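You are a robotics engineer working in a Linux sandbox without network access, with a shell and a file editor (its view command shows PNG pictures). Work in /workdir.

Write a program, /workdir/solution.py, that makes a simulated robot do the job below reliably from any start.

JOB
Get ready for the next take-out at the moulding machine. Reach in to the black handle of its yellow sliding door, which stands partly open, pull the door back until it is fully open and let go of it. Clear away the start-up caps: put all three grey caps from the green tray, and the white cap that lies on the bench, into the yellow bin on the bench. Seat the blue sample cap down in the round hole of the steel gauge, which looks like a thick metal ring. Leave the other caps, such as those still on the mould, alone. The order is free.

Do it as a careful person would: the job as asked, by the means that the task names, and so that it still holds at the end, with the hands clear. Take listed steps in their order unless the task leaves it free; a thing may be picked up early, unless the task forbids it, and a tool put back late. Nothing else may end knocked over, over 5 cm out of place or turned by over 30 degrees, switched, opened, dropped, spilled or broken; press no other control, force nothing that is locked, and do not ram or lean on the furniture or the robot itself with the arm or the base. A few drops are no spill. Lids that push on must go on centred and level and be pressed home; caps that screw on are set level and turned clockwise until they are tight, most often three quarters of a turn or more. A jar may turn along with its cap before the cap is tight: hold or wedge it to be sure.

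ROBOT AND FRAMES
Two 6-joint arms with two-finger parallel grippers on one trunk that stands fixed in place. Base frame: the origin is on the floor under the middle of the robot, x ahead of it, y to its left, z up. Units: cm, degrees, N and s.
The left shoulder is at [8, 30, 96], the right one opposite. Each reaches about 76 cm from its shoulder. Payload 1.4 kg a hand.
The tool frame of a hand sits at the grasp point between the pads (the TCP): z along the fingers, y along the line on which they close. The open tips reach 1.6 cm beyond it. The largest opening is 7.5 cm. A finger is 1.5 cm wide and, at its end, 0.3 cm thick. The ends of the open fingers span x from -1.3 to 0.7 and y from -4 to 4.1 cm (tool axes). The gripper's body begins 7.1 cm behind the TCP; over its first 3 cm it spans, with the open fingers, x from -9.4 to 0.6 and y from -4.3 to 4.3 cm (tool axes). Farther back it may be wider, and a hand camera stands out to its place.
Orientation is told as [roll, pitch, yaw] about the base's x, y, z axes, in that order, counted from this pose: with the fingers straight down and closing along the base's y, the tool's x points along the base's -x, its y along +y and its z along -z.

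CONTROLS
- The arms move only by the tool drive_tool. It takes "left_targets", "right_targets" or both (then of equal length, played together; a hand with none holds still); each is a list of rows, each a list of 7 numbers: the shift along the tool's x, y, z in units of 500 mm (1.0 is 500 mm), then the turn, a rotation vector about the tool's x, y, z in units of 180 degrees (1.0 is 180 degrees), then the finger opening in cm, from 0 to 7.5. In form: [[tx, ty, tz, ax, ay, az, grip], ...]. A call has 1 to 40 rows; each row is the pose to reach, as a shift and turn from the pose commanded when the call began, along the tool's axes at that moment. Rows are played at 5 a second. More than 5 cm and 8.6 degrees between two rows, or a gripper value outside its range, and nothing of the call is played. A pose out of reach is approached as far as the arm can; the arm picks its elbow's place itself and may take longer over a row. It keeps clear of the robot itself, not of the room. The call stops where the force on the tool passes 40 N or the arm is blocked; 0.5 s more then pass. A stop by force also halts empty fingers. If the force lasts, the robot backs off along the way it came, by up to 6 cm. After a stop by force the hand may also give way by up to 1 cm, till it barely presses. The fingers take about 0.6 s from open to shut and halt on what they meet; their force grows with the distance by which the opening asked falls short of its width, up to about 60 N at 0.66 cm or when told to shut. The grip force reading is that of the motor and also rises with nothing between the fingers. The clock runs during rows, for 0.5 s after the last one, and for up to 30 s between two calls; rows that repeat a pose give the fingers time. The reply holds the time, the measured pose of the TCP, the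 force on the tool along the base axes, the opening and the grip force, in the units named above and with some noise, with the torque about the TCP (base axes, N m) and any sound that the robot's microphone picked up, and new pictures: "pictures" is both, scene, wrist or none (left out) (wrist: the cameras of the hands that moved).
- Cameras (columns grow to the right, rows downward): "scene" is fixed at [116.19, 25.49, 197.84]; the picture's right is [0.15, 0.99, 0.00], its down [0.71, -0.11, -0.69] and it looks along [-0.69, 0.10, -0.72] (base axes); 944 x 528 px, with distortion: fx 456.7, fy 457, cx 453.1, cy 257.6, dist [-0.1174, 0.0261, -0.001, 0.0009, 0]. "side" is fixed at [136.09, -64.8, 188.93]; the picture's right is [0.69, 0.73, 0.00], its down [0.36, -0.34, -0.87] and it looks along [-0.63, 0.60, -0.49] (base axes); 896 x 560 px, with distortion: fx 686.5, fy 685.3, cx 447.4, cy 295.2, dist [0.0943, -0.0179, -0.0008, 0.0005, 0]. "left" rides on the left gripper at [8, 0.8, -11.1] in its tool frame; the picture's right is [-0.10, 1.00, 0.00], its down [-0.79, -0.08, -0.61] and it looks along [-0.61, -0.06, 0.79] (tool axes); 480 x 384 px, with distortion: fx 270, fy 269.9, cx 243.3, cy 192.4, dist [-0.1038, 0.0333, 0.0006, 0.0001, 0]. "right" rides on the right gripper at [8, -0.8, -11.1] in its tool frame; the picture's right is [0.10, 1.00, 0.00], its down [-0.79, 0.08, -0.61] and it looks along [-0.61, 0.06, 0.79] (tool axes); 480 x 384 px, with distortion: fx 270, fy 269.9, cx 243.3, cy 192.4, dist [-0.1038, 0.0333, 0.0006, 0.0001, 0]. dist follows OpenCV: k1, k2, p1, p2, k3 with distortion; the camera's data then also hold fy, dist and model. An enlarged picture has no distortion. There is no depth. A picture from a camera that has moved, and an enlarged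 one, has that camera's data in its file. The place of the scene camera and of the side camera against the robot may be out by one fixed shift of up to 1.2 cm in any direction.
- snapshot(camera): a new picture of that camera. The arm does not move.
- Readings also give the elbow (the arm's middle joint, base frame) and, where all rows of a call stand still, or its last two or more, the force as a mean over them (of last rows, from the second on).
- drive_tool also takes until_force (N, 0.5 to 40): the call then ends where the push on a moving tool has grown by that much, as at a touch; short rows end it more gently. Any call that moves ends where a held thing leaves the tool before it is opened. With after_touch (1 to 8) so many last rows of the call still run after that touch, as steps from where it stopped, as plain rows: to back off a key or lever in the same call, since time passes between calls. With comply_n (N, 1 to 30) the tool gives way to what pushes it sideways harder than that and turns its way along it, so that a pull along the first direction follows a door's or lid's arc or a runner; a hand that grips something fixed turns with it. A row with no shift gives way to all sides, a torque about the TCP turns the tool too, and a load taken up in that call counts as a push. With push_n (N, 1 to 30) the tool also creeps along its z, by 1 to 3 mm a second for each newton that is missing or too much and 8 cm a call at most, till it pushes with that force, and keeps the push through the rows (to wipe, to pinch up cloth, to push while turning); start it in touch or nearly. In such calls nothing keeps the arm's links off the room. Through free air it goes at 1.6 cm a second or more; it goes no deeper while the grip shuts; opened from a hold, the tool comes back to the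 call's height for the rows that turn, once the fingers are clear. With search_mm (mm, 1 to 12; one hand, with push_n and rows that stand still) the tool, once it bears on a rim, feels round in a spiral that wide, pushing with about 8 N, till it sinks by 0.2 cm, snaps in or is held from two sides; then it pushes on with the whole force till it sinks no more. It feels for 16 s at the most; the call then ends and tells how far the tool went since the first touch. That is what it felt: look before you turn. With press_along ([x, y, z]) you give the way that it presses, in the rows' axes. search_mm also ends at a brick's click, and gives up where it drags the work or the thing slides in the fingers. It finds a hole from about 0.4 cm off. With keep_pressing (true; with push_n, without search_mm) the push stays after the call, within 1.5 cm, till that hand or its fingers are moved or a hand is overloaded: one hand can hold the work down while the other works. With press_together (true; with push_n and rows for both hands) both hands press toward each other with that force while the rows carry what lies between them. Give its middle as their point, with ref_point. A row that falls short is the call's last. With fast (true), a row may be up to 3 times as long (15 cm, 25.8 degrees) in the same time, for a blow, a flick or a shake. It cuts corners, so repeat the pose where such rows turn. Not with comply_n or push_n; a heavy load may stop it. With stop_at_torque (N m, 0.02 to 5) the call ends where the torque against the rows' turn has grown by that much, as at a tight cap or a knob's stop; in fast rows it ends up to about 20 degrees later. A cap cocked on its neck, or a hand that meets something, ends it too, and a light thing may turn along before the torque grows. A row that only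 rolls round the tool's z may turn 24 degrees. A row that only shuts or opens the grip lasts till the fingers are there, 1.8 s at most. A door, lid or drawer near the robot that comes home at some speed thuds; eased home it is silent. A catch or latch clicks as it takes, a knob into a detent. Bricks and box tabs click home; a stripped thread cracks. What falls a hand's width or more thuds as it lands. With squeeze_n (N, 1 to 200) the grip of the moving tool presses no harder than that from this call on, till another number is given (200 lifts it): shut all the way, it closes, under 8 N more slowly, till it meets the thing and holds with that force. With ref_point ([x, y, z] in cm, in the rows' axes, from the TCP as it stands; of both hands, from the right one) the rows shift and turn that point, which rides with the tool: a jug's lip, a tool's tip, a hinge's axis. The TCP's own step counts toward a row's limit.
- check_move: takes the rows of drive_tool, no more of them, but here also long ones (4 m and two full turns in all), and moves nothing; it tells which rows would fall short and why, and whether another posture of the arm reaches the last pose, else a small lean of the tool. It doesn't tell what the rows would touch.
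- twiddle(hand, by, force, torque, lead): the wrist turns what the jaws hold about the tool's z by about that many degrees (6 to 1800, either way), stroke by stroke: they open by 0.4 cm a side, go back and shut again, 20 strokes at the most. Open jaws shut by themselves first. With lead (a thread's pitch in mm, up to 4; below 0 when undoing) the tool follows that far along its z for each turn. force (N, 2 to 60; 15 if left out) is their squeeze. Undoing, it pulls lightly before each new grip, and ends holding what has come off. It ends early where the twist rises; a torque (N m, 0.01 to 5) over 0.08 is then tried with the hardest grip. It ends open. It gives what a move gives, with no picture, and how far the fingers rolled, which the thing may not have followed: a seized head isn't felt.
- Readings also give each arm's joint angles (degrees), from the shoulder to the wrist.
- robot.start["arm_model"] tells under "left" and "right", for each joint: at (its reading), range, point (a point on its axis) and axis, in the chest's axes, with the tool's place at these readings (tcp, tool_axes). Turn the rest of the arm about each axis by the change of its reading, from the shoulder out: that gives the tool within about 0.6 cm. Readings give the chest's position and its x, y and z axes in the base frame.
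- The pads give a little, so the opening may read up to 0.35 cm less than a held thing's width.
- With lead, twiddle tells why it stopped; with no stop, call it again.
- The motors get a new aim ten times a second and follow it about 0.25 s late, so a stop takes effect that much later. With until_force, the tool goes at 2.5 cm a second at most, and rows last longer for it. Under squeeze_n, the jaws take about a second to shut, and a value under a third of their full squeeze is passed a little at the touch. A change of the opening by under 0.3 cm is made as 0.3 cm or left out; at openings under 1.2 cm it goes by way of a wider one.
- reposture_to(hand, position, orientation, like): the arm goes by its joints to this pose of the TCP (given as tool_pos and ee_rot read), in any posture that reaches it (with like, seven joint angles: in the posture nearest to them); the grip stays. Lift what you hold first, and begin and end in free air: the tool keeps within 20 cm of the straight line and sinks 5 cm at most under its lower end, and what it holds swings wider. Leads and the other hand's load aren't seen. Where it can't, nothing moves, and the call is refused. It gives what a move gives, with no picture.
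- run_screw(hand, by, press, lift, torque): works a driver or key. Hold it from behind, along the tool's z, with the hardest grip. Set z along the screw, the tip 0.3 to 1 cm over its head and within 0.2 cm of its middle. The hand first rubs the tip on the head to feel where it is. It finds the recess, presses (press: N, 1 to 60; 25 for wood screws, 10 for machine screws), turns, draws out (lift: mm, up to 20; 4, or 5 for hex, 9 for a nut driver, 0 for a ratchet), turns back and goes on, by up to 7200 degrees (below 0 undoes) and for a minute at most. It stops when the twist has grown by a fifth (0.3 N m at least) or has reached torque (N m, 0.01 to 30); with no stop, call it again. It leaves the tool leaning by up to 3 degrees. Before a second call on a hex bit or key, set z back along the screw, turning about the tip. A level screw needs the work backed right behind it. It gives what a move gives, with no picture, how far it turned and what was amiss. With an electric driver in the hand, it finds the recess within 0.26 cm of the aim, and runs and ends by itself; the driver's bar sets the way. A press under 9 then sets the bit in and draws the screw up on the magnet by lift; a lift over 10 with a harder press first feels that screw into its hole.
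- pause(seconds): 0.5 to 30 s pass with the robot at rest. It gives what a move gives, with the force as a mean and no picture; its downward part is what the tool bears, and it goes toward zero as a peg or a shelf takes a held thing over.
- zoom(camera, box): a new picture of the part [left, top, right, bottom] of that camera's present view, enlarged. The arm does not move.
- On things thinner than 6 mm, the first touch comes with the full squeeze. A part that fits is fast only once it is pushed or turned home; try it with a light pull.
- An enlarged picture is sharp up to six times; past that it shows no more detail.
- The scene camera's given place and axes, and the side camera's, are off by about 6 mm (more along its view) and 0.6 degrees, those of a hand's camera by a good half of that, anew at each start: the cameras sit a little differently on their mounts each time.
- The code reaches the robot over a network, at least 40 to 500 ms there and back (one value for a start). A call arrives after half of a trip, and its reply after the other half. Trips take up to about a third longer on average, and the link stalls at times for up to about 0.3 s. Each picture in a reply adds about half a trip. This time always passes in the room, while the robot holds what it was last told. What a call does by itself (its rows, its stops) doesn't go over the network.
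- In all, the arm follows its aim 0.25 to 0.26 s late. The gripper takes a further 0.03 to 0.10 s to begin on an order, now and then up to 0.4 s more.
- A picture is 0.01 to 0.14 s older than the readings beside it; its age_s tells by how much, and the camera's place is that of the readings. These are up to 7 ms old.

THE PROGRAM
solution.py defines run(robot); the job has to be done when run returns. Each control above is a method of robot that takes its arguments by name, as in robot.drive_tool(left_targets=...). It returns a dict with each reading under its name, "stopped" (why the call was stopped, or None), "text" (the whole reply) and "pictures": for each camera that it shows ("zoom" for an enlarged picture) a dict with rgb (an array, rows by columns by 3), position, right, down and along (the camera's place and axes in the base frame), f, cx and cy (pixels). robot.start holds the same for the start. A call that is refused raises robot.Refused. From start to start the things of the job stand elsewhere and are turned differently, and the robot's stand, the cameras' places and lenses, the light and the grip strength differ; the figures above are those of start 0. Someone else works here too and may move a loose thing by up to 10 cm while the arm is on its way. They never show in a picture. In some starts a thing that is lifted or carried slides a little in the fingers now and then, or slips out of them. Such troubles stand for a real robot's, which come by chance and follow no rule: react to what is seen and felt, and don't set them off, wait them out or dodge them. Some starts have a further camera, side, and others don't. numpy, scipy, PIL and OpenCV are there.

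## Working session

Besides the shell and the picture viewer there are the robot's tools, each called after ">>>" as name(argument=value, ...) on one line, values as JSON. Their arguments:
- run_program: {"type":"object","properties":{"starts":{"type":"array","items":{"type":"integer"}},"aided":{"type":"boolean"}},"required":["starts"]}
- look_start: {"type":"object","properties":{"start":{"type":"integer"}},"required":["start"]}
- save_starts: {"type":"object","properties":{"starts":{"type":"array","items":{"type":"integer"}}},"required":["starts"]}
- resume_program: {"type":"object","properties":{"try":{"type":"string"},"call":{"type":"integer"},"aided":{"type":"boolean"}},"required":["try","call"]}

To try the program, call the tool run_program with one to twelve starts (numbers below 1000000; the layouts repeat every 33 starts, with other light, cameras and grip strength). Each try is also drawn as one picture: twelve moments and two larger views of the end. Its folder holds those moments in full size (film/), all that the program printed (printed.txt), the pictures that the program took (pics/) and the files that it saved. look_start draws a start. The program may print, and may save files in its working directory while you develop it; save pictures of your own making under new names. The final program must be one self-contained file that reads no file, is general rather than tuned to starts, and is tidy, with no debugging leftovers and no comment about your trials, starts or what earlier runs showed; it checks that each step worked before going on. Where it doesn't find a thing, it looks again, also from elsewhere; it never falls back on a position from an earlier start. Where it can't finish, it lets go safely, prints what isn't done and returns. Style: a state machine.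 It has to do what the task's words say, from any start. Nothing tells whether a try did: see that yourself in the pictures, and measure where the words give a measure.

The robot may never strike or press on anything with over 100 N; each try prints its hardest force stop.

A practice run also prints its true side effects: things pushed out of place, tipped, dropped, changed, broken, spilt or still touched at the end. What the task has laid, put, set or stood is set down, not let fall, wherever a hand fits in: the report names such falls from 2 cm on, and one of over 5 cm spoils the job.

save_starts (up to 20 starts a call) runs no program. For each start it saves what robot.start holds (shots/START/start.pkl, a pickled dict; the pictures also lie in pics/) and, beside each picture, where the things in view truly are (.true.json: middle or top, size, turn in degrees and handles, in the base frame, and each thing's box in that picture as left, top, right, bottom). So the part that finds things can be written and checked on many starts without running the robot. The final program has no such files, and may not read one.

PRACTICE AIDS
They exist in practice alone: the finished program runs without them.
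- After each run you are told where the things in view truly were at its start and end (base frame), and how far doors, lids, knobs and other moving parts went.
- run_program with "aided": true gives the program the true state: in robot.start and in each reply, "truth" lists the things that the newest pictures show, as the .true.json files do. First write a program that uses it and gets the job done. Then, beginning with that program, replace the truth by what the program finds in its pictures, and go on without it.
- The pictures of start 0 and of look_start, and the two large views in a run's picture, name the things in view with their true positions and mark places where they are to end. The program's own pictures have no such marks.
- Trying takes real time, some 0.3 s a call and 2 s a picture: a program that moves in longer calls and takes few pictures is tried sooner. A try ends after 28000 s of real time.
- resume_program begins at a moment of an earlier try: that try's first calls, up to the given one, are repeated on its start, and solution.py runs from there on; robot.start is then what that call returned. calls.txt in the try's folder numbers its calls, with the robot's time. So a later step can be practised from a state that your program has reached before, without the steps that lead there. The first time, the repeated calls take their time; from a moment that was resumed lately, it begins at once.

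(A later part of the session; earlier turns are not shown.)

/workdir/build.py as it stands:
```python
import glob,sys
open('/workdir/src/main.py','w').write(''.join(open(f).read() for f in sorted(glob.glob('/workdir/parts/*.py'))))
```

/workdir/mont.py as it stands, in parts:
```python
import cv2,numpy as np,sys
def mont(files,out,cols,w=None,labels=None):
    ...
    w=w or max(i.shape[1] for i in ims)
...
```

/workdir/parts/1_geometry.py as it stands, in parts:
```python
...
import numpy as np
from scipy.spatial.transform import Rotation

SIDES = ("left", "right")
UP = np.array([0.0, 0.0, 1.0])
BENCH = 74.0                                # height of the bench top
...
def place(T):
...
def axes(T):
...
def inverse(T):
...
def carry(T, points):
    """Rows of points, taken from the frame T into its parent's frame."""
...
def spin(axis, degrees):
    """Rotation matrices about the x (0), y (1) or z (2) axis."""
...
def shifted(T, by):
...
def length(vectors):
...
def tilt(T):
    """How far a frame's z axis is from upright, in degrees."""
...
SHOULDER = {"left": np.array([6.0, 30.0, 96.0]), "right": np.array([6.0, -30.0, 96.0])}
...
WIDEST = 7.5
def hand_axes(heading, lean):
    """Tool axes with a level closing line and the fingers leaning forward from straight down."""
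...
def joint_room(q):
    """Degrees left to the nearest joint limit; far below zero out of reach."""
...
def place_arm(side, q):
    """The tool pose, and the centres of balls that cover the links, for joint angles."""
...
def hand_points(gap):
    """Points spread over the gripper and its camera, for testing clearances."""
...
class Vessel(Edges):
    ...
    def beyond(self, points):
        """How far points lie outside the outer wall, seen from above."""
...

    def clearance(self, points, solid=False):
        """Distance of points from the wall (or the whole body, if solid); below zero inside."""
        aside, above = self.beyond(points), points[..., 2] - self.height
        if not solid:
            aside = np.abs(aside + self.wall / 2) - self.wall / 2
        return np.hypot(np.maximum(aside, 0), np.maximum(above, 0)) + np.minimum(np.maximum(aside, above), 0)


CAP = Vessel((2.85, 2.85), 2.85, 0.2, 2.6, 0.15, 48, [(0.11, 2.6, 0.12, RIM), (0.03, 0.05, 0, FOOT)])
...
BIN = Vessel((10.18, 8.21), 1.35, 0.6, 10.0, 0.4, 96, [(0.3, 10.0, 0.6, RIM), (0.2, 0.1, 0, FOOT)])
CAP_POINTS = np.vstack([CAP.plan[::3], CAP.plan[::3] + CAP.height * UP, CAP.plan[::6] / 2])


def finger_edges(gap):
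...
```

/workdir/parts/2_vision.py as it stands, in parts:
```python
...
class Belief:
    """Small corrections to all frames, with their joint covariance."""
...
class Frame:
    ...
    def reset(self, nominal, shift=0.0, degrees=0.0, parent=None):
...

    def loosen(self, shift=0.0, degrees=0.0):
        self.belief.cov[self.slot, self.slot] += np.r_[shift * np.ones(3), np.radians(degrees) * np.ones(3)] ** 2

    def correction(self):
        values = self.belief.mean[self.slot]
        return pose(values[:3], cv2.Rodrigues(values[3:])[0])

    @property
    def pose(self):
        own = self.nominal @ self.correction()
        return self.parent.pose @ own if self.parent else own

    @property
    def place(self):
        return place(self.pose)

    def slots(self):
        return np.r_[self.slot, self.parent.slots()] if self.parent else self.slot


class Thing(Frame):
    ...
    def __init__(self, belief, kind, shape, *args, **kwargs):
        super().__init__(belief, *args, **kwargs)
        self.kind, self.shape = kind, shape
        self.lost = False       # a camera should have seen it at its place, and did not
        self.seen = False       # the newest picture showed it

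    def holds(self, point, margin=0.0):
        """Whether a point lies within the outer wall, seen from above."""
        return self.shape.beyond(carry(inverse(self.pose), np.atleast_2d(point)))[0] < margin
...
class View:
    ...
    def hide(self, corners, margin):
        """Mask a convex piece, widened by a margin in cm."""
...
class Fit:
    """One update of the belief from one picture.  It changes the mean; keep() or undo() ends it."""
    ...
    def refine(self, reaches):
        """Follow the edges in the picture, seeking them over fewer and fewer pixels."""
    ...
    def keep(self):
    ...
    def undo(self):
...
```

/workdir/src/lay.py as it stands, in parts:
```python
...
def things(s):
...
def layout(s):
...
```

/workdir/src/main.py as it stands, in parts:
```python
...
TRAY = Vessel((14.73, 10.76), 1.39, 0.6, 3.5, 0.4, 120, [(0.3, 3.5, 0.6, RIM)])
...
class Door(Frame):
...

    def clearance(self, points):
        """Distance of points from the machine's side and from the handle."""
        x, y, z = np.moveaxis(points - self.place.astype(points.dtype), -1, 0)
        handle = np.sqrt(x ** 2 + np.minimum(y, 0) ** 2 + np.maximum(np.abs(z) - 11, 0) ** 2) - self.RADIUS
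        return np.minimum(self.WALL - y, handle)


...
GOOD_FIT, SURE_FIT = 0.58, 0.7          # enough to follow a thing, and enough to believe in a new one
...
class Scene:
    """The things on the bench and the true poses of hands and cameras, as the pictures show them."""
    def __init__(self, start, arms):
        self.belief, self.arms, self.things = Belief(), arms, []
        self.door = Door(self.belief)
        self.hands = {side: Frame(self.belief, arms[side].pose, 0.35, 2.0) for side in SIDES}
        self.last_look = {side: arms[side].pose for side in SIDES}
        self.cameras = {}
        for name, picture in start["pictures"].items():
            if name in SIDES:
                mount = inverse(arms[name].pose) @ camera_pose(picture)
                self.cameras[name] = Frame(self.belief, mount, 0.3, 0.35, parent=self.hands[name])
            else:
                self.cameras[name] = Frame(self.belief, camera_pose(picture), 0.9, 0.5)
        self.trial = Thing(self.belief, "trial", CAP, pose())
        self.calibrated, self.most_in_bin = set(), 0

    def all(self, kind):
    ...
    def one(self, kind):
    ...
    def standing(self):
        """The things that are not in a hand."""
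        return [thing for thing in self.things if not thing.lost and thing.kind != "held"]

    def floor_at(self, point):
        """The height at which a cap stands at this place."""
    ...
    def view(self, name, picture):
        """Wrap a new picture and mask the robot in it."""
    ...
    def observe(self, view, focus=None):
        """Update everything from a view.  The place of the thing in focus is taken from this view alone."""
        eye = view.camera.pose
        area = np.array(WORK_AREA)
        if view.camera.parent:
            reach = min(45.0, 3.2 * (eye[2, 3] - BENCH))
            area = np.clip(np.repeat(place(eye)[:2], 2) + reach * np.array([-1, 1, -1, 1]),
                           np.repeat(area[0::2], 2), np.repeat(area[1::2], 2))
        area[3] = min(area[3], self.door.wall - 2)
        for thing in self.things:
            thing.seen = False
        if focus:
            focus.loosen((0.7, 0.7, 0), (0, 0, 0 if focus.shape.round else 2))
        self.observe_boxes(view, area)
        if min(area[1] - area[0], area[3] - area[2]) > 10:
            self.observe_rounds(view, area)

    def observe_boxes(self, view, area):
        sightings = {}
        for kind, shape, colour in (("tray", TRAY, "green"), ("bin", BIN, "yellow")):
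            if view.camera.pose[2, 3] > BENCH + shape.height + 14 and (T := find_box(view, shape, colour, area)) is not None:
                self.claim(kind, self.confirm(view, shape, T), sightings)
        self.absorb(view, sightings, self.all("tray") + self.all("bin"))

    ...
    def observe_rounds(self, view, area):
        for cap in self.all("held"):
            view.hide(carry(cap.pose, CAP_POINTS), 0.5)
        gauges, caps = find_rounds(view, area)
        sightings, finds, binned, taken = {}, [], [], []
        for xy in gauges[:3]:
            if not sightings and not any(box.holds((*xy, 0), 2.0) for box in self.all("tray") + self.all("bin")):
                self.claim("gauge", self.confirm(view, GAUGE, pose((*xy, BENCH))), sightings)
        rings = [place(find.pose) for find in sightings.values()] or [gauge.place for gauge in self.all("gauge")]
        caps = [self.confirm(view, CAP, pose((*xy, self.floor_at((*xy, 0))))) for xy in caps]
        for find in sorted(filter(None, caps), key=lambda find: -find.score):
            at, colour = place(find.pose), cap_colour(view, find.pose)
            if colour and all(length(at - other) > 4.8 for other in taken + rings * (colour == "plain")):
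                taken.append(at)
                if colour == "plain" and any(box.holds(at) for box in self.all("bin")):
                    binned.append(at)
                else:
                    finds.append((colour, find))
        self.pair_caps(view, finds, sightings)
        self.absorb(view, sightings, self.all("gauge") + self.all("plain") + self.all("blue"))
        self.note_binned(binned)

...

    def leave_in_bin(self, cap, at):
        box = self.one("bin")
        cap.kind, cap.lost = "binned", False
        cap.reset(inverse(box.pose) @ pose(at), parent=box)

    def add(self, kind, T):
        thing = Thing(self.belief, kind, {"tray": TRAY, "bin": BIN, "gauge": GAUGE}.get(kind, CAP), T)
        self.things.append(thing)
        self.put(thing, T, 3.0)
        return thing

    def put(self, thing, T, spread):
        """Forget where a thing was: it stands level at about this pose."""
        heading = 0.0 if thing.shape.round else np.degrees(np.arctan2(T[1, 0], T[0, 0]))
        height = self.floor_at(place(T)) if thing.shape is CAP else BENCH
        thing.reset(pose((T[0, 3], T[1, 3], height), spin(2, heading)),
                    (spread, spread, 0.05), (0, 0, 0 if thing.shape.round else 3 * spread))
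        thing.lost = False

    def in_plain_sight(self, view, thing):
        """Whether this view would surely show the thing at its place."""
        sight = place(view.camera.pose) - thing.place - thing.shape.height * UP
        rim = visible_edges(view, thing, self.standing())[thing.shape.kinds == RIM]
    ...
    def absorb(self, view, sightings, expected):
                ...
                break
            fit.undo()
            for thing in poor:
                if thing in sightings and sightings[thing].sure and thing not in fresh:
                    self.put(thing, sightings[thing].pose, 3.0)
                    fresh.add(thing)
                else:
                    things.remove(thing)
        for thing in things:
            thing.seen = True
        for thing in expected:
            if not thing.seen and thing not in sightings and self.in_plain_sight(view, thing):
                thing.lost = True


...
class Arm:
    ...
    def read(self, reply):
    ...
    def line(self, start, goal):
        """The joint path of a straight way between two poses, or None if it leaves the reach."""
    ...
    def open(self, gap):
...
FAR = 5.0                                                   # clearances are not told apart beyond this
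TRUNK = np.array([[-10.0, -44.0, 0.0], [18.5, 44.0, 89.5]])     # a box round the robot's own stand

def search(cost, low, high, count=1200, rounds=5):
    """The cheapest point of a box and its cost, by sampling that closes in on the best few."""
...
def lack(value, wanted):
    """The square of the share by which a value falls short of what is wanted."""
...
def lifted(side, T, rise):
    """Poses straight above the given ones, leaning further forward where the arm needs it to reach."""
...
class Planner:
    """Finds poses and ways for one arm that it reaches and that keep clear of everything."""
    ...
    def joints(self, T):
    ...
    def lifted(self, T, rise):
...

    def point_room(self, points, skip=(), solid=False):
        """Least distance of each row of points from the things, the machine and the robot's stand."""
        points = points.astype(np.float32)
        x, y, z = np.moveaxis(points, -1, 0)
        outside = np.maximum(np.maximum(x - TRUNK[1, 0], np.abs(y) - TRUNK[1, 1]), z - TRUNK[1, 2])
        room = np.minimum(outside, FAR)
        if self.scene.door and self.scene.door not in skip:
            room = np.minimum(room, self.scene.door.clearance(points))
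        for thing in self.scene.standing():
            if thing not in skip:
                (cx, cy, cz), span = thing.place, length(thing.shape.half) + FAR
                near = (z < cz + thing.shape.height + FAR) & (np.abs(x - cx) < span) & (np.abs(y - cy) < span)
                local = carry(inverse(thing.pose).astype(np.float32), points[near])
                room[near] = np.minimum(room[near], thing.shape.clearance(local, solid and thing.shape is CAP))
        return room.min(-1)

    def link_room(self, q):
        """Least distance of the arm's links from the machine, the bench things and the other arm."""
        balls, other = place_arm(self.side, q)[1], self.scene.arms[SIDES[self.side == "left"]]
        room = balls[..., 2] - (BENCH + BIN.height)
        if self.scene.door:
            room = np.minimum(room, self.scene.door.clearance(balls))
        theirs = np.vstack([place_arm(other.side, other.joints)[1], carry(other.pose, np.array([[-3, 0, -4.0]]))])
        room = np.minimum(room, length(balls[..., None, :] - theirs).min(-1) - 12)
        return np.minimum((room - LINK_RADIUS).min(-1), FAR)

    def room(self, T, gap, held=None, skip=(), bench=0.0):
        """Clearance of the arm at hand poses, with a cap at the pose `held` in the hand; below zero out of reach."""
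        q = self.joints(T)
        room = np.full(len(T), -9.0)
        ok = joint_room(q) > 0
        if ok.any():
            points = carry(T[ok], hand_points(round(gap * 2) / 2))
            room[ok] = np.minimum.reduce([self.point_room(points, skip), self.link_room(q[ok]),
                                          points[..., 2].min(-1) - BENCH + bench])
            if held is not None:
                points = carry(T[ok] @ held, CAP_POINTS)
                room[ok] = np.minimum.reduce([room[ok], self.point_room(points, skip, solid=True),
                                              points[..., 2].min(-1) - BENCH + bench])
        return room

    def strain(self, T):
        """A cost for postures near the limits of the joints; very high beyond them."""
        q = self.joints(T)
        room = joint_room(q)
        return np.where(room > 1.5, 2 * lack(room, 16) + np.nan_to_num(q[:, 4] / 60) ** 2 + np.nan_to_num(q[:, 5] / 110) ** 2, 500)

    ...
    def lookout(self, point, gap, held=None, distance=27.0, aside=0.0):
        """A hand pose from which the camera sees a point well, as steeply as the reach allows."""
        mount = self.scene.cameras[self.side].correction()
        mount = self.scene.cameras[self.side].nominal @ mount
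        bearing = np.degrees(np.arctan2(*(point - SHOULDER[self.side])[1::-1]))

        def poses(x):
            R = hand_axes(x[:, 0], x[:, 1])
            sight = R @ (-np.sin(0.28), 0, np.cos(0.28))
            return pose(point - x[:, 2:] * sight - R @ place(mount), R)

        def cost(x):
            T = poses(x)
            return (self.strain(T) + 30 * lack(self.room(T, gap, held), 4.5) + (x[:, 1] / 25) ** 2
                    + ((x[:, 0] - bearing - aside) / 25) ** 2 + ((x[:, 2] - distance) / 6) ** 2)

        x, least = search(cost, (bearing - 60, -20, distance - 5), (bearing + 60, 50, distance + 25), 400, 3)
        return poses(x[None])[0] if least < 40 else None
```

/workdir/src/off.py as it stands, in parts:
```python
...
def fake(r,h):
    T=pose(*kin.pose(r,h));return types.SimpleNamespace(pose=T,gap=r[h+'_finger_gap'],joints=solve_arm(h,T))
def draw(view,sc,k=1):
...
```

```bash
cd /workdir && python3 - <<'E'
p='parts/2_vision.py';s=open(p).read()
s=s.replace('''    @property
    def pose(self):
        own = self.nominal @ self.correction()
        return self.parent.pose @ own if self.parent else own
''','''    @property
    def own(self):
        return self.nominal @ self.correction()

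    @property
    def pose(self):
        return self.parent.pose @ self.own if self.parent else self.own
''')
s=s.replace('''        self.seen = False       # the newest picture showed it
''','''        self.seen = False       # the newest picture showed it
        self.fallen = False     # it slipped from a hand, and may lie either way up
        self.sightings = 0
''')
open(p,'w').write(s)

p='parts/4_scene.py';s=open(p).read()
s=s.replace("self.belief, self.arms, self.things = Belief(), arms, []","self.belief, self.arms, self.things, self.held = Belief(), arms, [], None")
s=s.replace('''        """The things that are not in a hand."""
        return [thing for thing in self.things if not thing.lost and thing.kind != "held"]''','''        return [thing for thing in self.things if not thing.lost]''')
s=s.replace('''        for cap in self.all("held"):
            view.hide(carry(cap.pose, CAP_POINTS), 0.5)
''','')
s=s.replace('''        if focus:
            focus.loosen(''','''        if self.held:
            self.observe_held(view)
        if focus:
            focus.loosen(''')
s=s.replace('''    def observe_boxes(''','''    def observe_held(self, view):
        """Fit the cap in the hand, which may have slid there, and then mask it."""
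        cap = self.held
        if view.camera.parent is cap.parent:
            cap.loosen((0.3, 0.1, 0.3), (4, 8, 0))
            fit = Fit(view, [cap]).refine((20, 14, 10, 7, 5, 3, 2))
            cap.seen = fit.quality[cap] > GOOD_FIT and fit.share[cap] > 0.3
            fit.keep() if cap.seen else fit.undo()
        view.hide(carry(cap.pose, CAP_POINTS), 0.15 if cap.seen else 0.8)

    def observe_boxes(''')
s=s.replace('''    def leave_in_bin(self, cap, at):
        box = self.one("bin")
        cap.kind, cap.lost = "binned", False
        cap.reset(inverse(box.pose) @ pose(at), parent=box)
''','''    def leave_in_bin(self, cap, at):
        box = self.one("bin")
        cap.kind, cap.lost = "binned", False
        cap.reset(inverse(box.pose) @ pose((*at[:2], BENCH + BIN.floor)), parent=box)

    def take(self, cap, side, aside):
        """A hand has shut on a cap, which now lies so far aside along the closing line."""
        hand = self.hand(side)
        own = inverse(hand) @ pose(cap.place, spin(2, np.degrees(np.arctan2(-hand[0, 1], hand[1, 1]))))
        own[1, 3] = aside
        cap.reset(own, parent=self.hands[side])
        self.things.remove(cap)
        self.held = cap

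    def let_go(self, side):
        """The cap has left the hand; it is expected right below."""
        cap, self.held = self.held, None
        middle = carry(self.hand(side) @ cap.own, MIDDLE)[0]
        self.things.append(cap)
        self.put(cap, pose(middle), 1.0)
        return cap
''')
s=s.replace('''        for thing in things:
            thing.seen = True
''','''        for thing in things:
            thing.seen, thing.sightings = True, thing.sightings + 1
''')
open(p,'w').write(s)

p='parts/1_geometry.py';s=open(p).read()
s=s.replace("CAP.plan[::6] / 2])\n","CAP.plan[::6] / 2])\nMIDDLE = CAP.height / 2 * UP[None]\n")
open(p,'w').write(s)

p='parts/6_plan.py';s=open(p).read()
a=s.index("    def point_room");b=s.index("    def link_room")
s=s[:a]+'''    def point_room(self, points, skip=()):
        """Least distance of each row of points from the things, the machine and the robot's stand."""
        points = points.astype(np.float32)
        x, y, z = np.moveaxis(points, -1, 0)
        room = np.minimum(np.maximum(np.maximum(x - STAND[0], np.abs(y) - STAND[1]), z - STAND[2]), FAR)
        room = np.minimum(room, self.scene.door.clearance(points))
        for thing in self.scene.standing():
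            if thing not in skip:
                (cx, cy, cz), span = thing.place, length(thing.shape.half) + FAR
                near = (z < cz + thing.shape.height + FAR) & (np.abs(x - cx) < span) & (np.abs(y - cy) < span)
                local = carry(inverse(thing.pose).astype(np.float32), points[near])
                harmless = 0.7 * (thing.kind == "binned")
                room[near] = np.minimum(room[near], thing.shape.clearance(local) + harmless)
        return room.min(-1)

'''+s[b:]
s=s.replace("TRUNK = np.array([[-10.0, -44.0, 0.0], [18.5, 44.0, 89.5]])     # a box round the robot's own stand",
"""STAND = (18.5, 44.0, 89.5)                                  # how far the robot's own stand reaches in x, y and z
PAD = np.array([0.0, 0.0, 0.8])                             # the point between the pads that takes hold of a cap
SHAFT = (0.0, 2.5, 5.0, 8.0, 11.5)                          # heights passed on the way out of the bin
DOOR_TRAVEL = 36.0                                          # the pull for which the arm's reach is planned


class Grip(NamedTuple):
    \"\"\"A way to hold a cap.\"\"\"
    opening: float
    aside: float        # of the cap's middle from the pads, along the closing line
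    depth: float        # of the pads below the cap's rim
    squeeze: float
    gaps: tuple         # the readings between which the fingers hold the cap

    def pose(self, at, heading, lean):
        \"\"\"The hand's pose on a cap that stands at a place.\"\"\"
        R = hand_axes(heading, lean)
        return pose(at + (CAP.height - self.depth) * UP - self.aside * R[..., 1] - R @ PAD, R)


PINCHES = [Grip(2.2, aside, 0.6, 20.0, (0.1, 1.4)) for aside in (2.75, -2.75)]      # by the wall
CLASP = Grip(WIDEST, 0.0, 0.6, 20.0, (4.8, 6.2))                                     # round the outside
HIGH_CLASP = CLASP._replace(depth=0.1, squeeze=28.0)                                # leaves the lower part free""")
s=s.replace('''        room = balls[..., 2] - (BENCH + BIN.height)
        if self.scene.door:
            room = np.minimum(room, self.scene.door.clearance(balls))
''','''        room = np.minimum(balls[..., 2] - (BENCH + BIN.height), self.scene.door.clearance(balls))
''')
a=s.index("    def room(");b=s.index("    def strain")
s=s[:a]+'''    def room(self, T, gap, held=None, skip=()):
        """Clearance of the arm at hand poses, with a cap at the pose `held` in the hand; below zero out of reach."""
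        q = self.joints(T)
        room = np.full(len(T), -9.0)
        ok = joint_room(q) > 0
        if ok.any():
            points = carry(T[ok], hand_points(round(gap * 2) / 2))
            room[ok] = np.minimum.reduce([self.point_room(points, skip), self.link_room(q[ok]),
                                          points[..., 2].min(-1) - BENCH + 0.3])
            if held is not None:
                points = carry(T[ok] @ held, CAP_POINTS)
                room[ok] = np.minimum.reduce([room[ok], self.point_room(points, skip) + 0.5,
                                              points[..., 2].min(-1) - BENCH + 0.6])
        return room

'''+s[b:]
s=s.replace('''        mount = self.scene.cameras[self.side].correction()
        mount = self.scene.cameras[self.side].nominal @ mount
''','''        mount = self.scene.cameras[self.side].own
''')
s+='''
    def grasp(self, cap, grip, lean=15.0, firmness=0.3, seat=None):
        """The cost, heading and lean of the best grasp on a cap; a hand that leans alike must also reach a seat."""
        def ease(T, gap, skip):
            above = self.lifted(T, 4.5)
            return (self.strain(T) + self.strain(above)) / 2 + 60 * lack(self.room(T, gap, skip=skip), 1.3)

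        def cost(x):
            total = ease(grip.pose(cap.place, x[:, 0], x[:, 1]), grip.opening, [cap]) + firmness * ((x[:, 1] - lean) / 10) ** 2
            if seat:
                total += ease(grip.pose(seat.place + 2.2 * UP, x[:, 2], x[:, 1]), 6.5, [cap, seat])
            return total

        x, least = search(cost, (-160, -25, -160), (160, 60, 160), 1200 if seat else 600, 4)
        return least, x[0], x[1]

    def drop(self, held, gap):
        """The cost and hand pose of the best way to set a held cap down in the bin."""
        box, middle = self.scene.one("bin"), carry(held, MIDDLE)[0]
        bearing = np.degrees(np.arctan2(*(box.place - SHOULDER[self.side])[1::-1]))

        def poses(x):
            R = hand_axes(x[:, 3], x[:, 4]) @ spin(0, x[:, 5])
            return pose(carry(box.pose, x[:, :3] + MIDDLE + BIN.floor * UP) - R @ middle, R)

        def cost(x):
            T, fall = poses(x), x[:, 2]
            total = (self.strain(T) + self.strain(self.lifted(T, SHAFT[-1]))) / 2 + (tilt(T @ held) / 30) ** 4
            total += 3 * fall + 8 * np.maximum(fall - 1.4, 0) + 15 * np.maximum(fall - 3.8, 0) + 0.5 * (8 - length(x[:, :2]))
            ok = total < 300
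            room = np.minimum(self.room(T[ok], gap, held), self.room(self.lifted(T[ok], SHAFT[2]), gap, held))
            total[ok] += 120 * lack(room, 1.3)
            return total

        reach = BIN.half - BIN.wall - CAP.half - 0.5
        x, least = search(cost, (*-reach, 0.3, bearing - 100, -20, -35), (*reach, 10, bearing + 100, 80, 35), 1600, 8)
        return least, poses(x[None])[0]

    def relay(self, held, gap):
        """A hand pose that stands a held cap, amid the known things, where the other arm reaches it; None if none does."""
        scene, other = self.scene, SIDES[self.side == "left"]
        known = np.vstack([carry(thing.pose, thing.shape.plan) for thing in scene.standing() if thing.sightings > 1])
        bench = ConvexHull(known[:, :2]).equations

        def poses(x):
            at = np.c_[x[:, :2], [scene.floor_at((*xy, 0)) + 0.3 for xy in x[:, :2]]]
            return pose(at, spin(2, x[:, 2])) @ inverse(held)

        def cost(x):
            T, at = poses(x), np.c_[x[:, :2], np.full(len(x), BENCH + 1.0)]
            inside = -(x[:, :2] @ bench[:, :2].T + bench[:, 2]).max(1)
            return (self.strain(T) + self.strain(self.lifted(T, 4.5)) + 60 * lack(self.room(T, gap, held), 1.0)
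                    + 60 * lack(inside, 3.5) + 30 * lack(self.point_room(at[:, None]), FAR)
                    + (np.maximum(length(at - SHOULDER[other]) - 55, 0) / 4) ** 2)

        x, least = search(cost, (*known.min(0)[:2], -180), (*known.max(0)[:2], 180), 1600, 5)
        return poses(x[None])[0] if least < 40 else None

    def pull(self):
        """The hand's pose on the door's handle, such that the arm can follow the door all the way; None if it cannot."""
        door = self.scene.door

        def poses(x):
            return pose(door.place + x[:, 2:] * UP, hand_axes(x[:, 0], x[:, 1]))

        def cost(x):
            T = poses(x)
            stops = [shifted(T, (-back, 0, 0)) for back in np.linspace(0, DOOR_TRAVEL, 7)]
            stops = [shifted(T, -9 * T[:, :3, 2])] + stops + [shifted(stops[-2], -5 * T[:, :3, 2])]
            q = np.nan_to_num([self.joints(stop) for stop in stops])
            face = door.place[1] + door.FACE - carry(T, hand_points(6.5))[..., 1].max(1)
            return (np.mean([self.strain(stop) for stop in stops], 0) + 30 * lack(self.link_room(q).min(0), 2.0)
                    + (np.diff(q[1:-1], axis=0) ** 2).sum((0, 2)) / 70 ** 2 + 30 * lack(face, 1.6)
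                    + ((x[:, 0] - 65) / 40) ** 2 + ((x[:, 1] - 90) / 30) ** 2 + (x[:, 2] / 6) ** 2)

        x, least = search(cost, (5, 55, -5), (100, 120, 5), 800, 5)
        return poses(x[None])[0] if least < 45 else None
'''
s=s.replace("from scipy","from scipy")
open(p,'w').write(s)
p='parts/1_geometry.py';s=open(p).read()
s=s.replace("from scipy.spatial.transform","from scipy.spatial import ConvexHull\nfrom scipy.spatial.transform")
s=s.replace('''    def clearance(self, points, solid=False):
        """Distance of points from the wall (or the whole body, if solid); below zero inside."""
        aside, above = self.beyond(points), points[..., 2] - self.height
        if not solid:''','''    def clearance(self, points):
        """Distance of points from the wall of a box, or from the whole of a round thing; below zero inside."""
        aside, above = self.beyond(points), points[..., 2] - self.height
        if not self.round:''')
open(p,'w').write(s)
E
python3 build.py
cat >> src/off.py <<'E'
PARK={'left':np.array([0,-10,80,60,0,0.]),'right':np.array([-50,-10,80,60,0,0.])}
def true_scene(s):
    st=pickle.load(open(f'/workdir/shots/{s}/start.pkl','rb'));arms={h:fake(st,h) for h in SIDES};sc=Scene(st,arms);L=layout(s)
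    for h in SIDES: arms[h].joints=PARK[h];arms[h].pose=place_arm(h,PARK[h])[0]
    sc.door.reset(pose(L['handle']))
    sc.add('tray',pose((*L['tray'],74)));sc.add('bin',pose((*L['bin'][:2],74),spin(2,L['bin'][2])));sc.add('gauge',pose((*L['gauge'],74)))
    sc.add('blue',pose((*L['blue'],74)))
    for c in L['grey']+[L['white']]: sc.add('plain',pose((*c,74)))
    for t in sc.things:t.sightings=3
    return sc
def angles(T):
    R=axes(T);return np.round([np.degrees(np.arctan2(-R[0,1],R[1,1])),np.degrees(np.arctan2(-R[2,0],-R[2,2])),np.degrees(np.arcsin(R[2,1]))]).astype(int).tolist()
E
cat > /tmp/q1.py <<'E'
import sys;sys.path.insert(0,'/workdir/src')
from off import *
import main
S=main.search;last=[0]
def se(*a,**k):
    r=S(*a,**k);last[0]=r[1];return r
main.search=se
print(len(hand_points(2.0)),place(place_arm('left',PARK['left'])[0]),place(place_arm('right',PARK['right'])[0]))
for s in (0,1,3,5,7,9,28):
    sc=true_scene(s);pl=Planner(sc,'left');t=time.time();T=pl.pull()
    if T is None: print(s,'none',last[0]);continue
    q=pl.joints(np.array([shifted(T,(-b,0,0)) for b in (0,16,32,36)]))
    print(s,sc.door.place,angles(T),round(T[2,3],1),'cost %.1f'%last[0],joint_room(q),pl.link_room(q),np.round(q[[0,2]]).astype(int).tolist(),round(time.time()-t,1))
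for s in range(33):
    sc=true_scene(s);pl=Planner(sc,'left');t=time.time();c,h,l=pl.grasp(sc.one('blue'),HIGH_CLASP,seat=sc.one('gauge'))
    print(s,'blue %.1f %d %d %.1f'%(c,h,l,pl.room(HIGH_CLASP.pose(sc.one('blue').place,h,l)[None],7.5,skip=[sc.one('blue')])[0]),end=' | ')
E
OMP_NUM_THREADS=1 python3 /tmp/q1.py
```

```text
544 [  39.96   30.    117.2 ] [ 27.83 -56.02 117.2 ]Traceback (most recent call last):
  File "/tmp/q1.py", line 10, in <module>
    sc=true_scene(s);pl=Planner(sc,'left');t=time.time();T=pl.pull()
                                                           ~~~~~~~^^
  File "/workdir/src/main.py", line 1337, in pull
    x, least = search(cost, (5, 55, -5), (100, 120, 5), 800, 5)
               ~~~~~~^^^^^^^^^^^^^^^^^^^^^^^^^^^^^^^^^^^^^^^^^^
  File "/tmp/q1.py", line 6, in se
    r=S(*a,**k);last[0]=r[1];return r
  File "/workdir/src/main.py", line 1140, in search
    costs = cost(points)
  File "/workdir/src/main.py", line 1333, in cost
    return (np.mean([self.strain(stop) for stop in stops], 0) + 30 * lack(self.link_room(q).min(0), 2.0)
                                                                          ~~~~~~~~~~~~~~^^^
  File "/workdir/src/main.py", line 1195, in link_room
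    theirs = np.vstack([place_arm(other.side, other.joints)[1], carry(other.pose, np.array([[-3, 0, -4.0]]))])
                                  ^^^^^^^^^^
AttributeError: 'types.SimpleNamespace' object has no attribute 'side'
```

```bash
cd /workdir && sed -i 's/SimpleNamespace(pose=T,/SimpleNamespace(side=h,pose=T,/' src/off.py && OMP_NUM_THREADS=1 python3 /tmp/q1.py
```

```text
544 [  39.96   30.    117.2 ] [ 27.83 -56.02 117.2 ]
0 [  54.2   65.3  122.2] [58, 91, 0] 122.1 cost 0.6 [ 50.03  72.66  60.15  59.08] [ 5.  5.  5.  5.] [[28, 24, 66, -1, 29, 0], [71, -26, 115, 0, -13, 0]] 0.5
1 [  54.2   50.3  122.2] [56, 85, 0] 122.2 cost 1.2 [ 41.88  48.36  39.97  35.85] [ 5.  5.  5.  5.] [[10, 14, 73, 11, 46, -5], [44, -48, 115, 28, 13, -1]] 0.3
3 [  49.2   65.3  122.2] [61, 89, 0] 122.2 cost 0.6 [ 57.81  70.19  59.98  55.6 ] [ 5.  5.  5.  5.] [[31, 15, 77, -1, 30, 0], [81, -28, 114, 4, -21, 0]] 0.4
5 [  49.2   60.3  122.2] [60, 88, 0] 122.2 cost 0.8 [ 52.86  67.06  50.8   50.38] [ 5.  5.  5.  5.] [[25, 10, 81, 2, 35, -2], [80, -37, 116, 13, -20, 1]] 0.4
7 [  49.2   70.3  122.2] [62, 90, 0] 122.1 cost 0.5 [ 53.08  75.65  65.15  56.35] [ 5.  5.  5.  5.] [[36, 21, 69, -1, 26, 0], [83, -18, 110, -2, -21, 0]] 0.3
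9 [  74.2   40.3  122.2] [45, 107, 0] 119.3 cost 2.9 [ 12.36  34.11  34.95  32.91] [ 5.  5.  5.  5.] [[-2, 60, 28, -23, 44, 17], [-4, -21, 136, -51, 47, 19]] 0.3
28 [  69.2   55.3  122.2] [50, 100, 0] 120.9 cost 1.4 [ 19.09  56.64  48.57  44.67] [ 5.  5.  5.  5.] [[13, 51, 35, -9, 36, 8], [31, -24, 126, -23, 19, 4]] 0.5
0 blue 0.2 10 19 1.2 | 1 blue 0.4 56 19 1.2 | 2 blue 0.2 0 19 1.2 | 3 blue 0.6 90 22 1.2 | 4 blue 0.2 35 19 1.2 | 5 blue 0.3 53 19 1.2 | 6 blue 0.2 12 19 1.2 | 7 blue 0.2 45 19 1.2 | 8 blue 0.2 33 19 1.2 | 9 blue 24.4 -1 40 0.5 | 10 blue 0.2 37 19 1.2 | 11 blue 0.3 50 18 1.2 | 12 blue 2.2 14 29 1.1 | 13 blue 0.3 37 18 1.2 | 14 blue 4.6 89 32 1.0 | 15 blue 0.2 12 19 1.2 | 16 blue 0.3 52 18 1.2 | 17 blue 0.2 9 19 1.2 | 18 blue 0.5 90 20 1.2 | 19 blue 0.2 40 19 1.2 | 20 blue 0.2 27 19 1.2 | 21 blue 0.2 29 19 1.2 | 22 blue 1.2 89 26 1.2 | 23 blue 0.2 37 19 1.2 | 24 blue 0.2 27 18 1.2 | 25 blue 3.9 -2 32 1.0 | 26 blue 0.2 47 19 1.2 | 27 blue 1.8 90 28 1.1 | 28 blue 0.4 21 23 1.2 | 29 blue 50.7 26 45 0.1 | 30 blue 0.2 40 19 1.2 | 31 blue 0.2 16 19 1.2 | 32 blue 0.2 20 19 1.2 | 
```

```bash
cd /workdir && cat > /tmp/q2.py <<'E'
import sys;sys.path.insert(0,'/workdir/src')
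from off import *
for s in (9,29,25):
    sc=true_scene(s);pl=Planner(sc,'left');b,g=sc.one('blue'),sc.one('gauge');print(s,b.place,g.place)
    for l in (30,35,40,45,50,55):
        h=np.arange(-60,90,5.);o=[]
        for at,skip in((b.place,[b]),(g.place+2.2*UP,[b,g]),(g.place+0.4*UP,[b,g])):
            T=HIGH_CLASP.pose(at,h,h*0+l);r=pl.room(T,7.5,skip=skip);j=joint_room(pl.joints(T));k=np.argmax(np.minimum(r,j/4));o.append('h%4d room %5.1f j %5.1f'%(h[k],r[k],j[k]))
        print('  lean',l,' | '.join(o))
E
python3 /tmp/q2.py
```

```text
9 [ 54.7  36.2  74. ] [ 72.2  26.   74. ]
  lean 30 h  85 room   1.1 j  34.5 | h -60 room  -9.0 j -99.0 | h -60 room  -9.0 j -99.0
  lean 35 h  80 room   0.9 j  40.0 | h -60 room  -9.0 j -99.0 | h -60 room  -9.0 j -99.0
  lean 40 h  60 room   0.6 j  53.9 | h -60 room  -9.0 j -99.0 | h -60 room  -9.0 j -99.0
  lean 45 h  15 room   0.2 j  60.1 | h   5 room   2.4 j  25.2 | h -20 room   0.6 j  21.7
  lean 50 h  -5 room  -0.3 j  55.8 | h -10 room   1.9 j  39.3 | h -10 room   0.1 j  39.5
  lean 55 h   0 room  -0.8 j  47.4 | h -35 room   1.4 j  33.6 | h -30 room  -0.4 j  38.8
29 [ 61.5  47.4  74. ] [ 74.   33.9  74. ]
  lean 30 h -20 room   1.1 j  30.0 | h -60 room  -9.0 j -99.0 | h -60 room  -9.0 j -99.0
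  lean 35 h -20 room   0.9 j  41.2 | h -60 room  -9.0 j -99.0 | h -60 room  -9.0 j -99.0
  lean 40 h -25 room   0.6 j  45.9 | h -60 room  -9.0 j -99.0 | h -60 room  -9.0 j -99.0
  lean 45 h  15 room   0.2 j  64.7 | h -60 room  -9.0 j -99.0 | h -60 room  -9.0 j -99.0
  lean 50 h -25 room  -0.3 j  51.8 | h -15 room   1.9 j  18.6 | h   0 room   0.1 j  27.0
  lean 55 h -25 room  -0.8 j  48.1 | h   0 room   1.4 j  38.9 | h  25 room  -0.4 j  30.5
25 [ 64.7  35.7  74. ] [ 68.4  26.   74. ]
  lean 30 h   0 room   1.1 j  37.2 | h -60 room  -9.0 j -99.0 | h -60 room  -9.0 j -99.0
  lean 35 h   0 room   0.9 j  49.2 | h   0 room   3.1 j  24.5 | h -20 room   1.3 j  22.0
  lean 40 h  25 room   0.6 j  55.6 | h   0 room   2.8 j  39.8 | h -45 room   1.0 j  10.5
  lean 45 h  30 room   0.2 j  60.9 | h -40 room   2.4 j  33.5 | h -50 room   0.6 j  17.9
  lean 50 h  50 room  -0.3 j  50.5 | h -40 room   1.9 j  43.1 | h -40 room   0.1 j  43.6
  lean 55 h -10 room  -0.8 j  64.3 | h -55 room   1.4 j  28.6 | h -30 room  -0.4 j  56.6
```

```bash
cd /workdir && python3 - <<'E'
p='parts/6_plan.py';s=open(p).read()
s=s.replace('''        room = np.minimum(balls[..., 2] - (BENCH + BIN.height), self.scene.door.clearance(balls))
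''','''        room = np.minimum(balls[..., 2] - (BENCH + TRAY.height), self.scene.door.clearance(balls))
        for box in self.scene.all("bin"):
            room = np.minimum(room, BIN.clearance(carry(inverse(box.pose), balls)))
''')
open(p,'w').write(s)
E
python3 build.py
cat > /tmp/q3.py <<'E'
import sys;sys.path.insert(0,'/workdir/src')
from off import *
for s in range(int(sys.argv[1]),33,2):
    sc=true_scene(s);P={h:Planner(sc,h) for h in SIDES};t=time.time();c,h,l=P['left'].grasp(sc.one('blue'),HIGH_CLASP,seat=sc.one('gauge'))
    o=['blue %.0f/%d'%(c,l)];box=sc.one('bin')
    for cap in sc.all('plain'):
        opts=[]
        for side in SIDES:
            for grip in PINCHES:
                for lean,firm in((15,.3),(38,2)):
                    c,h,l=P[side].grasp(cap,grip,lean,firm)
                    if c>60:continue
                    held=inverse(grip.pose(cap.place,h,l))@pose(cap.place)
                    c2,T=P[side].drop(held,1.6);opts.append((c+c2,side,c,l,T,held))
                    if c+c2<9:break
        if not opts:o.append('none');continue
        c,side,cg,l,T,held=min(opts,key=lambda o:o[0]);m=carry(T@held,MIDDLE)[0]
        o.append('%s %.0f+%.0f l%d>%d fall %.1f rm %.1f'%(side[0],cg,c-cg,l,angles(T)[1],m[2]-75.7,P[side].room(T[None],1.6,held)[0]))
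        sc.leave_in_bin(cap,m)
    print(s,' | '.join(o),round(time.time()-t),flush=True)
E
export OMP_NUM_THREADS=1 OPENBLAS_NUM_THREADS=1; python3 /tmp/q3.py 0 >/tmp/o0 2>&1 & python3 /tmp/q3.py 1 > /tmp/o1 2>&1; wait; sort -n /tmp/o0 /tmp/o1
```

```text
0 blue 0/14 | l 10+6 l9>30 fall 1.3 rm 1.3 | l 0+6 l14>34 fall 1.1 rm 1.3 | r 0+15 l37>48 fall 2.1 rm 1.2 | r 0+8 l37>32 fall 1.5 rm 1.2 18
1 blue 0/13 | l 15+4 l33>44 fall 0.9 rm 1.3 | l 0+7 l37>44 fall 1.2 rm 1.3 | r 1+5 l35>19 fall 1.2 rm 1.3 | r 0+10 l38>24 fall 1.7 rm 1.2 18
2 blue 0/15 | r 14+8 l33>49 fall 1.4 rm 1.2 | r 1+17 l45>42 fall 2.2 rm 1.2 | r 0+23 l37>45 fall 2.8 rm 1.2 | r 0+25 l37>44 fall 3.1 rm 1.2 15
3 blue 0/22 | l 10+2 l7>8 fall 0.4 rm 1.3 | l 0+3 l16>17 fall 0.3 rm 1.3 | l 0+3 l14>16 fall 0.6 rm 1.3 | l 0+5 l14>18 fall 1.1 rm 1.3 13
4 blue 0/17 | l 10+8 l7>36 fall 1.5 rm 1.2 | l 0+7 l37>41 fall 1.2 rm 1.3 | l 0+20 l38>44 fall 2.6 rm 1.2 | r 0+13 l37>43 fall 1.9 rm 1.2 13
5 blue 0/13 | l 10+5 l9>13 fall 0.9 rm 1.3 | l 0+6 l14>23 fall 1.1 rm 1.3 | r 1+4 l32>24 fall 0.8 rm 1.3 | r 0+4 l15>15 fall 1.1 rm 1.3 15
6 blue 0/14 | l 15+5 l33>42 fall 0.7 rm 1.3 | l 1+11 l37>47 fall 1.9 rm 1.3 | r 0+15 l38>21 fall 2.1 rm 1.2 | r 0+17 l15>47 fall 2.1 rm 1.2 17
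7 blue 0/14 | l 10+2 l7>8 fall 0.5 rm 1.3 | l 0+3 l15>17 fall 0.6 rm 1.3 | l 0+3 l14>23 fall 0.7 rm 1.3 | l 0+3 l14>15 fall 0.3 rm 1.3 12
8 blue 0/15 | l 10+4 l7>19 fall 0.9 rm 1.3 | l 0+4 l14>29 fall 1.0 rm 1.3 | l 0+5 l14>23 fall 0.8 rm 1.3 | l 0+7 l15>39 fall 1.4 rm 1.3 13
9 blue 3/42 | r 35+27 l56>57 fall 3.0 rm 1.2 | l 0+501 l37>40 fall 0.3 rm -9.0 | r 2+30 l45>55 fall 3.2 rm 1.1 | r 0+31 l37>57 fall 3.5 rm 1.2 7
10 blue 0/14 | l 10+3 l7>11 fall 0.6 rm 1.3 | l 0+5 l15>19 fall 1.0 rm 1.3 | l 0+6 l14>30 fall 1.1 rm 1.3 | l 0+6 l37>22 fall 1.2 rm 1.3 14
11 blue 0/14 | l 10+2 l7>11 fall 0.5 rm 1.3 | l 0+4 l14>21 fall 0.8 rm 1.3 | l 0+4 l15>21 fall 0.6 rm 1.3 | l 0+5 l14>24 fall 0.8 rm 1.3 13
12 blue 1/30 | l 14+5 l33>39 fall 0.8 rm 1.3 | l 0+7 l37>42 fall 1.3 rm 1.3 | l 0+24 l37>43 fall 2.9 rm 1.2 | r 0+23 l37>45 fall 2.8 rm 1.2 12
13 blue 0/13 | l 10+6 l9>33 fall 1.3 rm 1.3 | l 0+6 l14>39 fall 1.3 rm 1.3 | r 0+3 l16>16 fall 0.3 rm 1.3 | r 0+3 l15>15 fall 0.3 rm 1.3 18
14 blue 2/34 | l 10+6 l9>33 fall 1.3 rm 1.3 | l 1+5 l36>41 fall 0.7 rm 1.3 | r 0+10 l37>18 fall 1.7 rm 1.2 | r 0+10 l37>17 fall 1.7 rm 1.2 21
15 blue 0/15 | l 14+5 l33>44 fall 0.9 rm 1.3 | l 0+8 l38>43 fall 1.4 rm 1.3 | r 0+12 l38>28 fall 1.9 rm 1.2 | r 0+17 l14>25 fall 2.4 rm 1.2 16
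16 blue 0/13 | l 10+5 l9>24 fall 1.0 rm 1.3 | l 0+6 l14>29 fall 1.2 rm 1.3 | r 0+4 l22>22 fall 0.7 rm 1.3 | r 0+5 l14>17 fall 1.2 rm 1.2 18
17 blue 0/15 | r 13+2 l29>29 fall 0.3 rm 1.3 | r 1+5 l33>26 fall 0.9 rm 1.3 | r 0+3 l15>15 fall 0.6 rm 1.3 | r 0+8 l15>39 fall 1.4 rm 1.2 15
18 blue 0/20 | l 14+5 l33>42 fall 0.9 rm 1.3 | l 0+7 l16>42 fall 1.4 rm 1.3 | r 1+9 l34>39 fall 1.5 rm 1.2 | r 0+11 l14>40 fall 1.7 rm 1.2 17
19 blue 0/15 | l 10+6 l7>33 fall 1.4 rm 1.3 | l 0+8 l15>39 fall 1.3 rm 1.3 | r 1+12 l45>50 fall 1.8 rm 1.2 | r 0+17 l14>42 fall 2.2 rm 1.2 14
20 blue 0/15 | l 10+3 l9>12 fall 0.7 rm 1.3 | l 0+5 l14>20 fall 0.9 rm 1.3 | l 0+5 l14>27 fall 1.0 rm 1.3 | r 0+6 l15>15 fall 1.2 rm 1.3 16
21 blue 0/15 | l 10+3 l9>13 fall 0.7 rm 1.3 | l 0+4 l14>16 fall 0.9 rm 1.3 | l 0+5 l14>20 fall 0.8 rm 1.3 | l 0+5 l15>26 fall 0.8 rm 1.3 13
22 blue 1/27 | l 14+31 l33>65 fall 3.3 rm 1.2 | l 0+35 l38>67 fall 3.8 rm 1.2 | l 0+36 l38>67 fall 3.8 rm 1.2 | l 0+36 l37>67 fall 3.8 rm 1.2 10
23 blue 0/14 | l 10+5 l7>12 fall 1.0 rm 1.3 | l 0+5 l16>25 fall 0.8 rm 1.3 | l 0+5 l14>12 fall 1.1 rm 1.3 | l 0+7 l14>31 fall 1.2 rm 1.3 14
24 blue 0/18 | l 10+3 l7>8 fall 0.4 rm 1.3 | l 0+3 l15>16 fall 0.3 rm 1.3 | l 0+3 l15>16 fall 0.4 rm 1.3 | l 0+6 l14>19 fall 1.3 rm 1.3 11
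25 blue 1/32 | r 24+6 l42>45 fall 1.1 rm 1.3 | r 41+10 l56>45 fall 1.5 rm 1.2 | r 0+21 l38>42 fall 2.7 rm 1.2 | r 0+23 l37>42 fall 2.8 rm 1.2 11
26 blue 0/14 | l 10+3 l7>10 fall 0.7 rm 1.3 | l 0+3 l16>24 fall 0.7 rm 1.3 | l 0+4 l14>23 fall 0.7 rm 1.3 | l 0+5 l14>19 fall 0.7 rm 1.3 11
27 blue 1/29 | l 10+4 l7>18 fall 0.9 rm 1.3 | l 0+4 l15>23 fall 0.7 rm 1.3 | r 1+5 l28>33 fall 1.1 rm 1.3 | l 0+8 l15>39 fall 1.4 rm 1.2 16
28 blue 0/23 | l 10+14 l9>40 fall 1.7 rm 1.2 | l 0+21 l15>31 fall 2.6 rm 1.2 | r 1+20 l46>43 fall 2.5 rm 1.2 | r 0+15 l37>29 fall 2.2 rm 1.2 16
29 blue 3/46 | l 16+101 l22>52 fall 6.2 rm 1.1 | l 1+96 l32>61 fall 6.0 rm 1.1 | r 9+30 l53>55 fall 3.4 rm 1.2 | r 0+23 l38>50 fall 2.7 rm 1.2 10
30 blue 0/19 | l 10+5 l7>27 fall 1.1 rm 1.3 | l 0+5 l15>15 fall 1.1 rm 1.3 | l 0+6 l15>34 fall 1.1 rm 1.3 | l 0+6 l15>20 fall 1.3 rm 1.3 10
31 blue 0/19 | l 10+5 l7>26 fall 1.2 rm 1.3 | l 0+5 l14>22 fall 0.9 rm 1.3 | l 0+13 l15>40 fall 1.9 rm 1.2 | l 0+15 l13>20 fall 2.1 rm 1.2 13
32 blue 0/15 | l 10+7 l9>30 fall 1.3 rm 1.3 | l 0+7 l15>38 fall 1.3 rm 1.3 | r 0+9 l38>37 fall 1.4 rm 1.2 | r 0+11 l15>23 fall 1.7 rm 1.2 17
```

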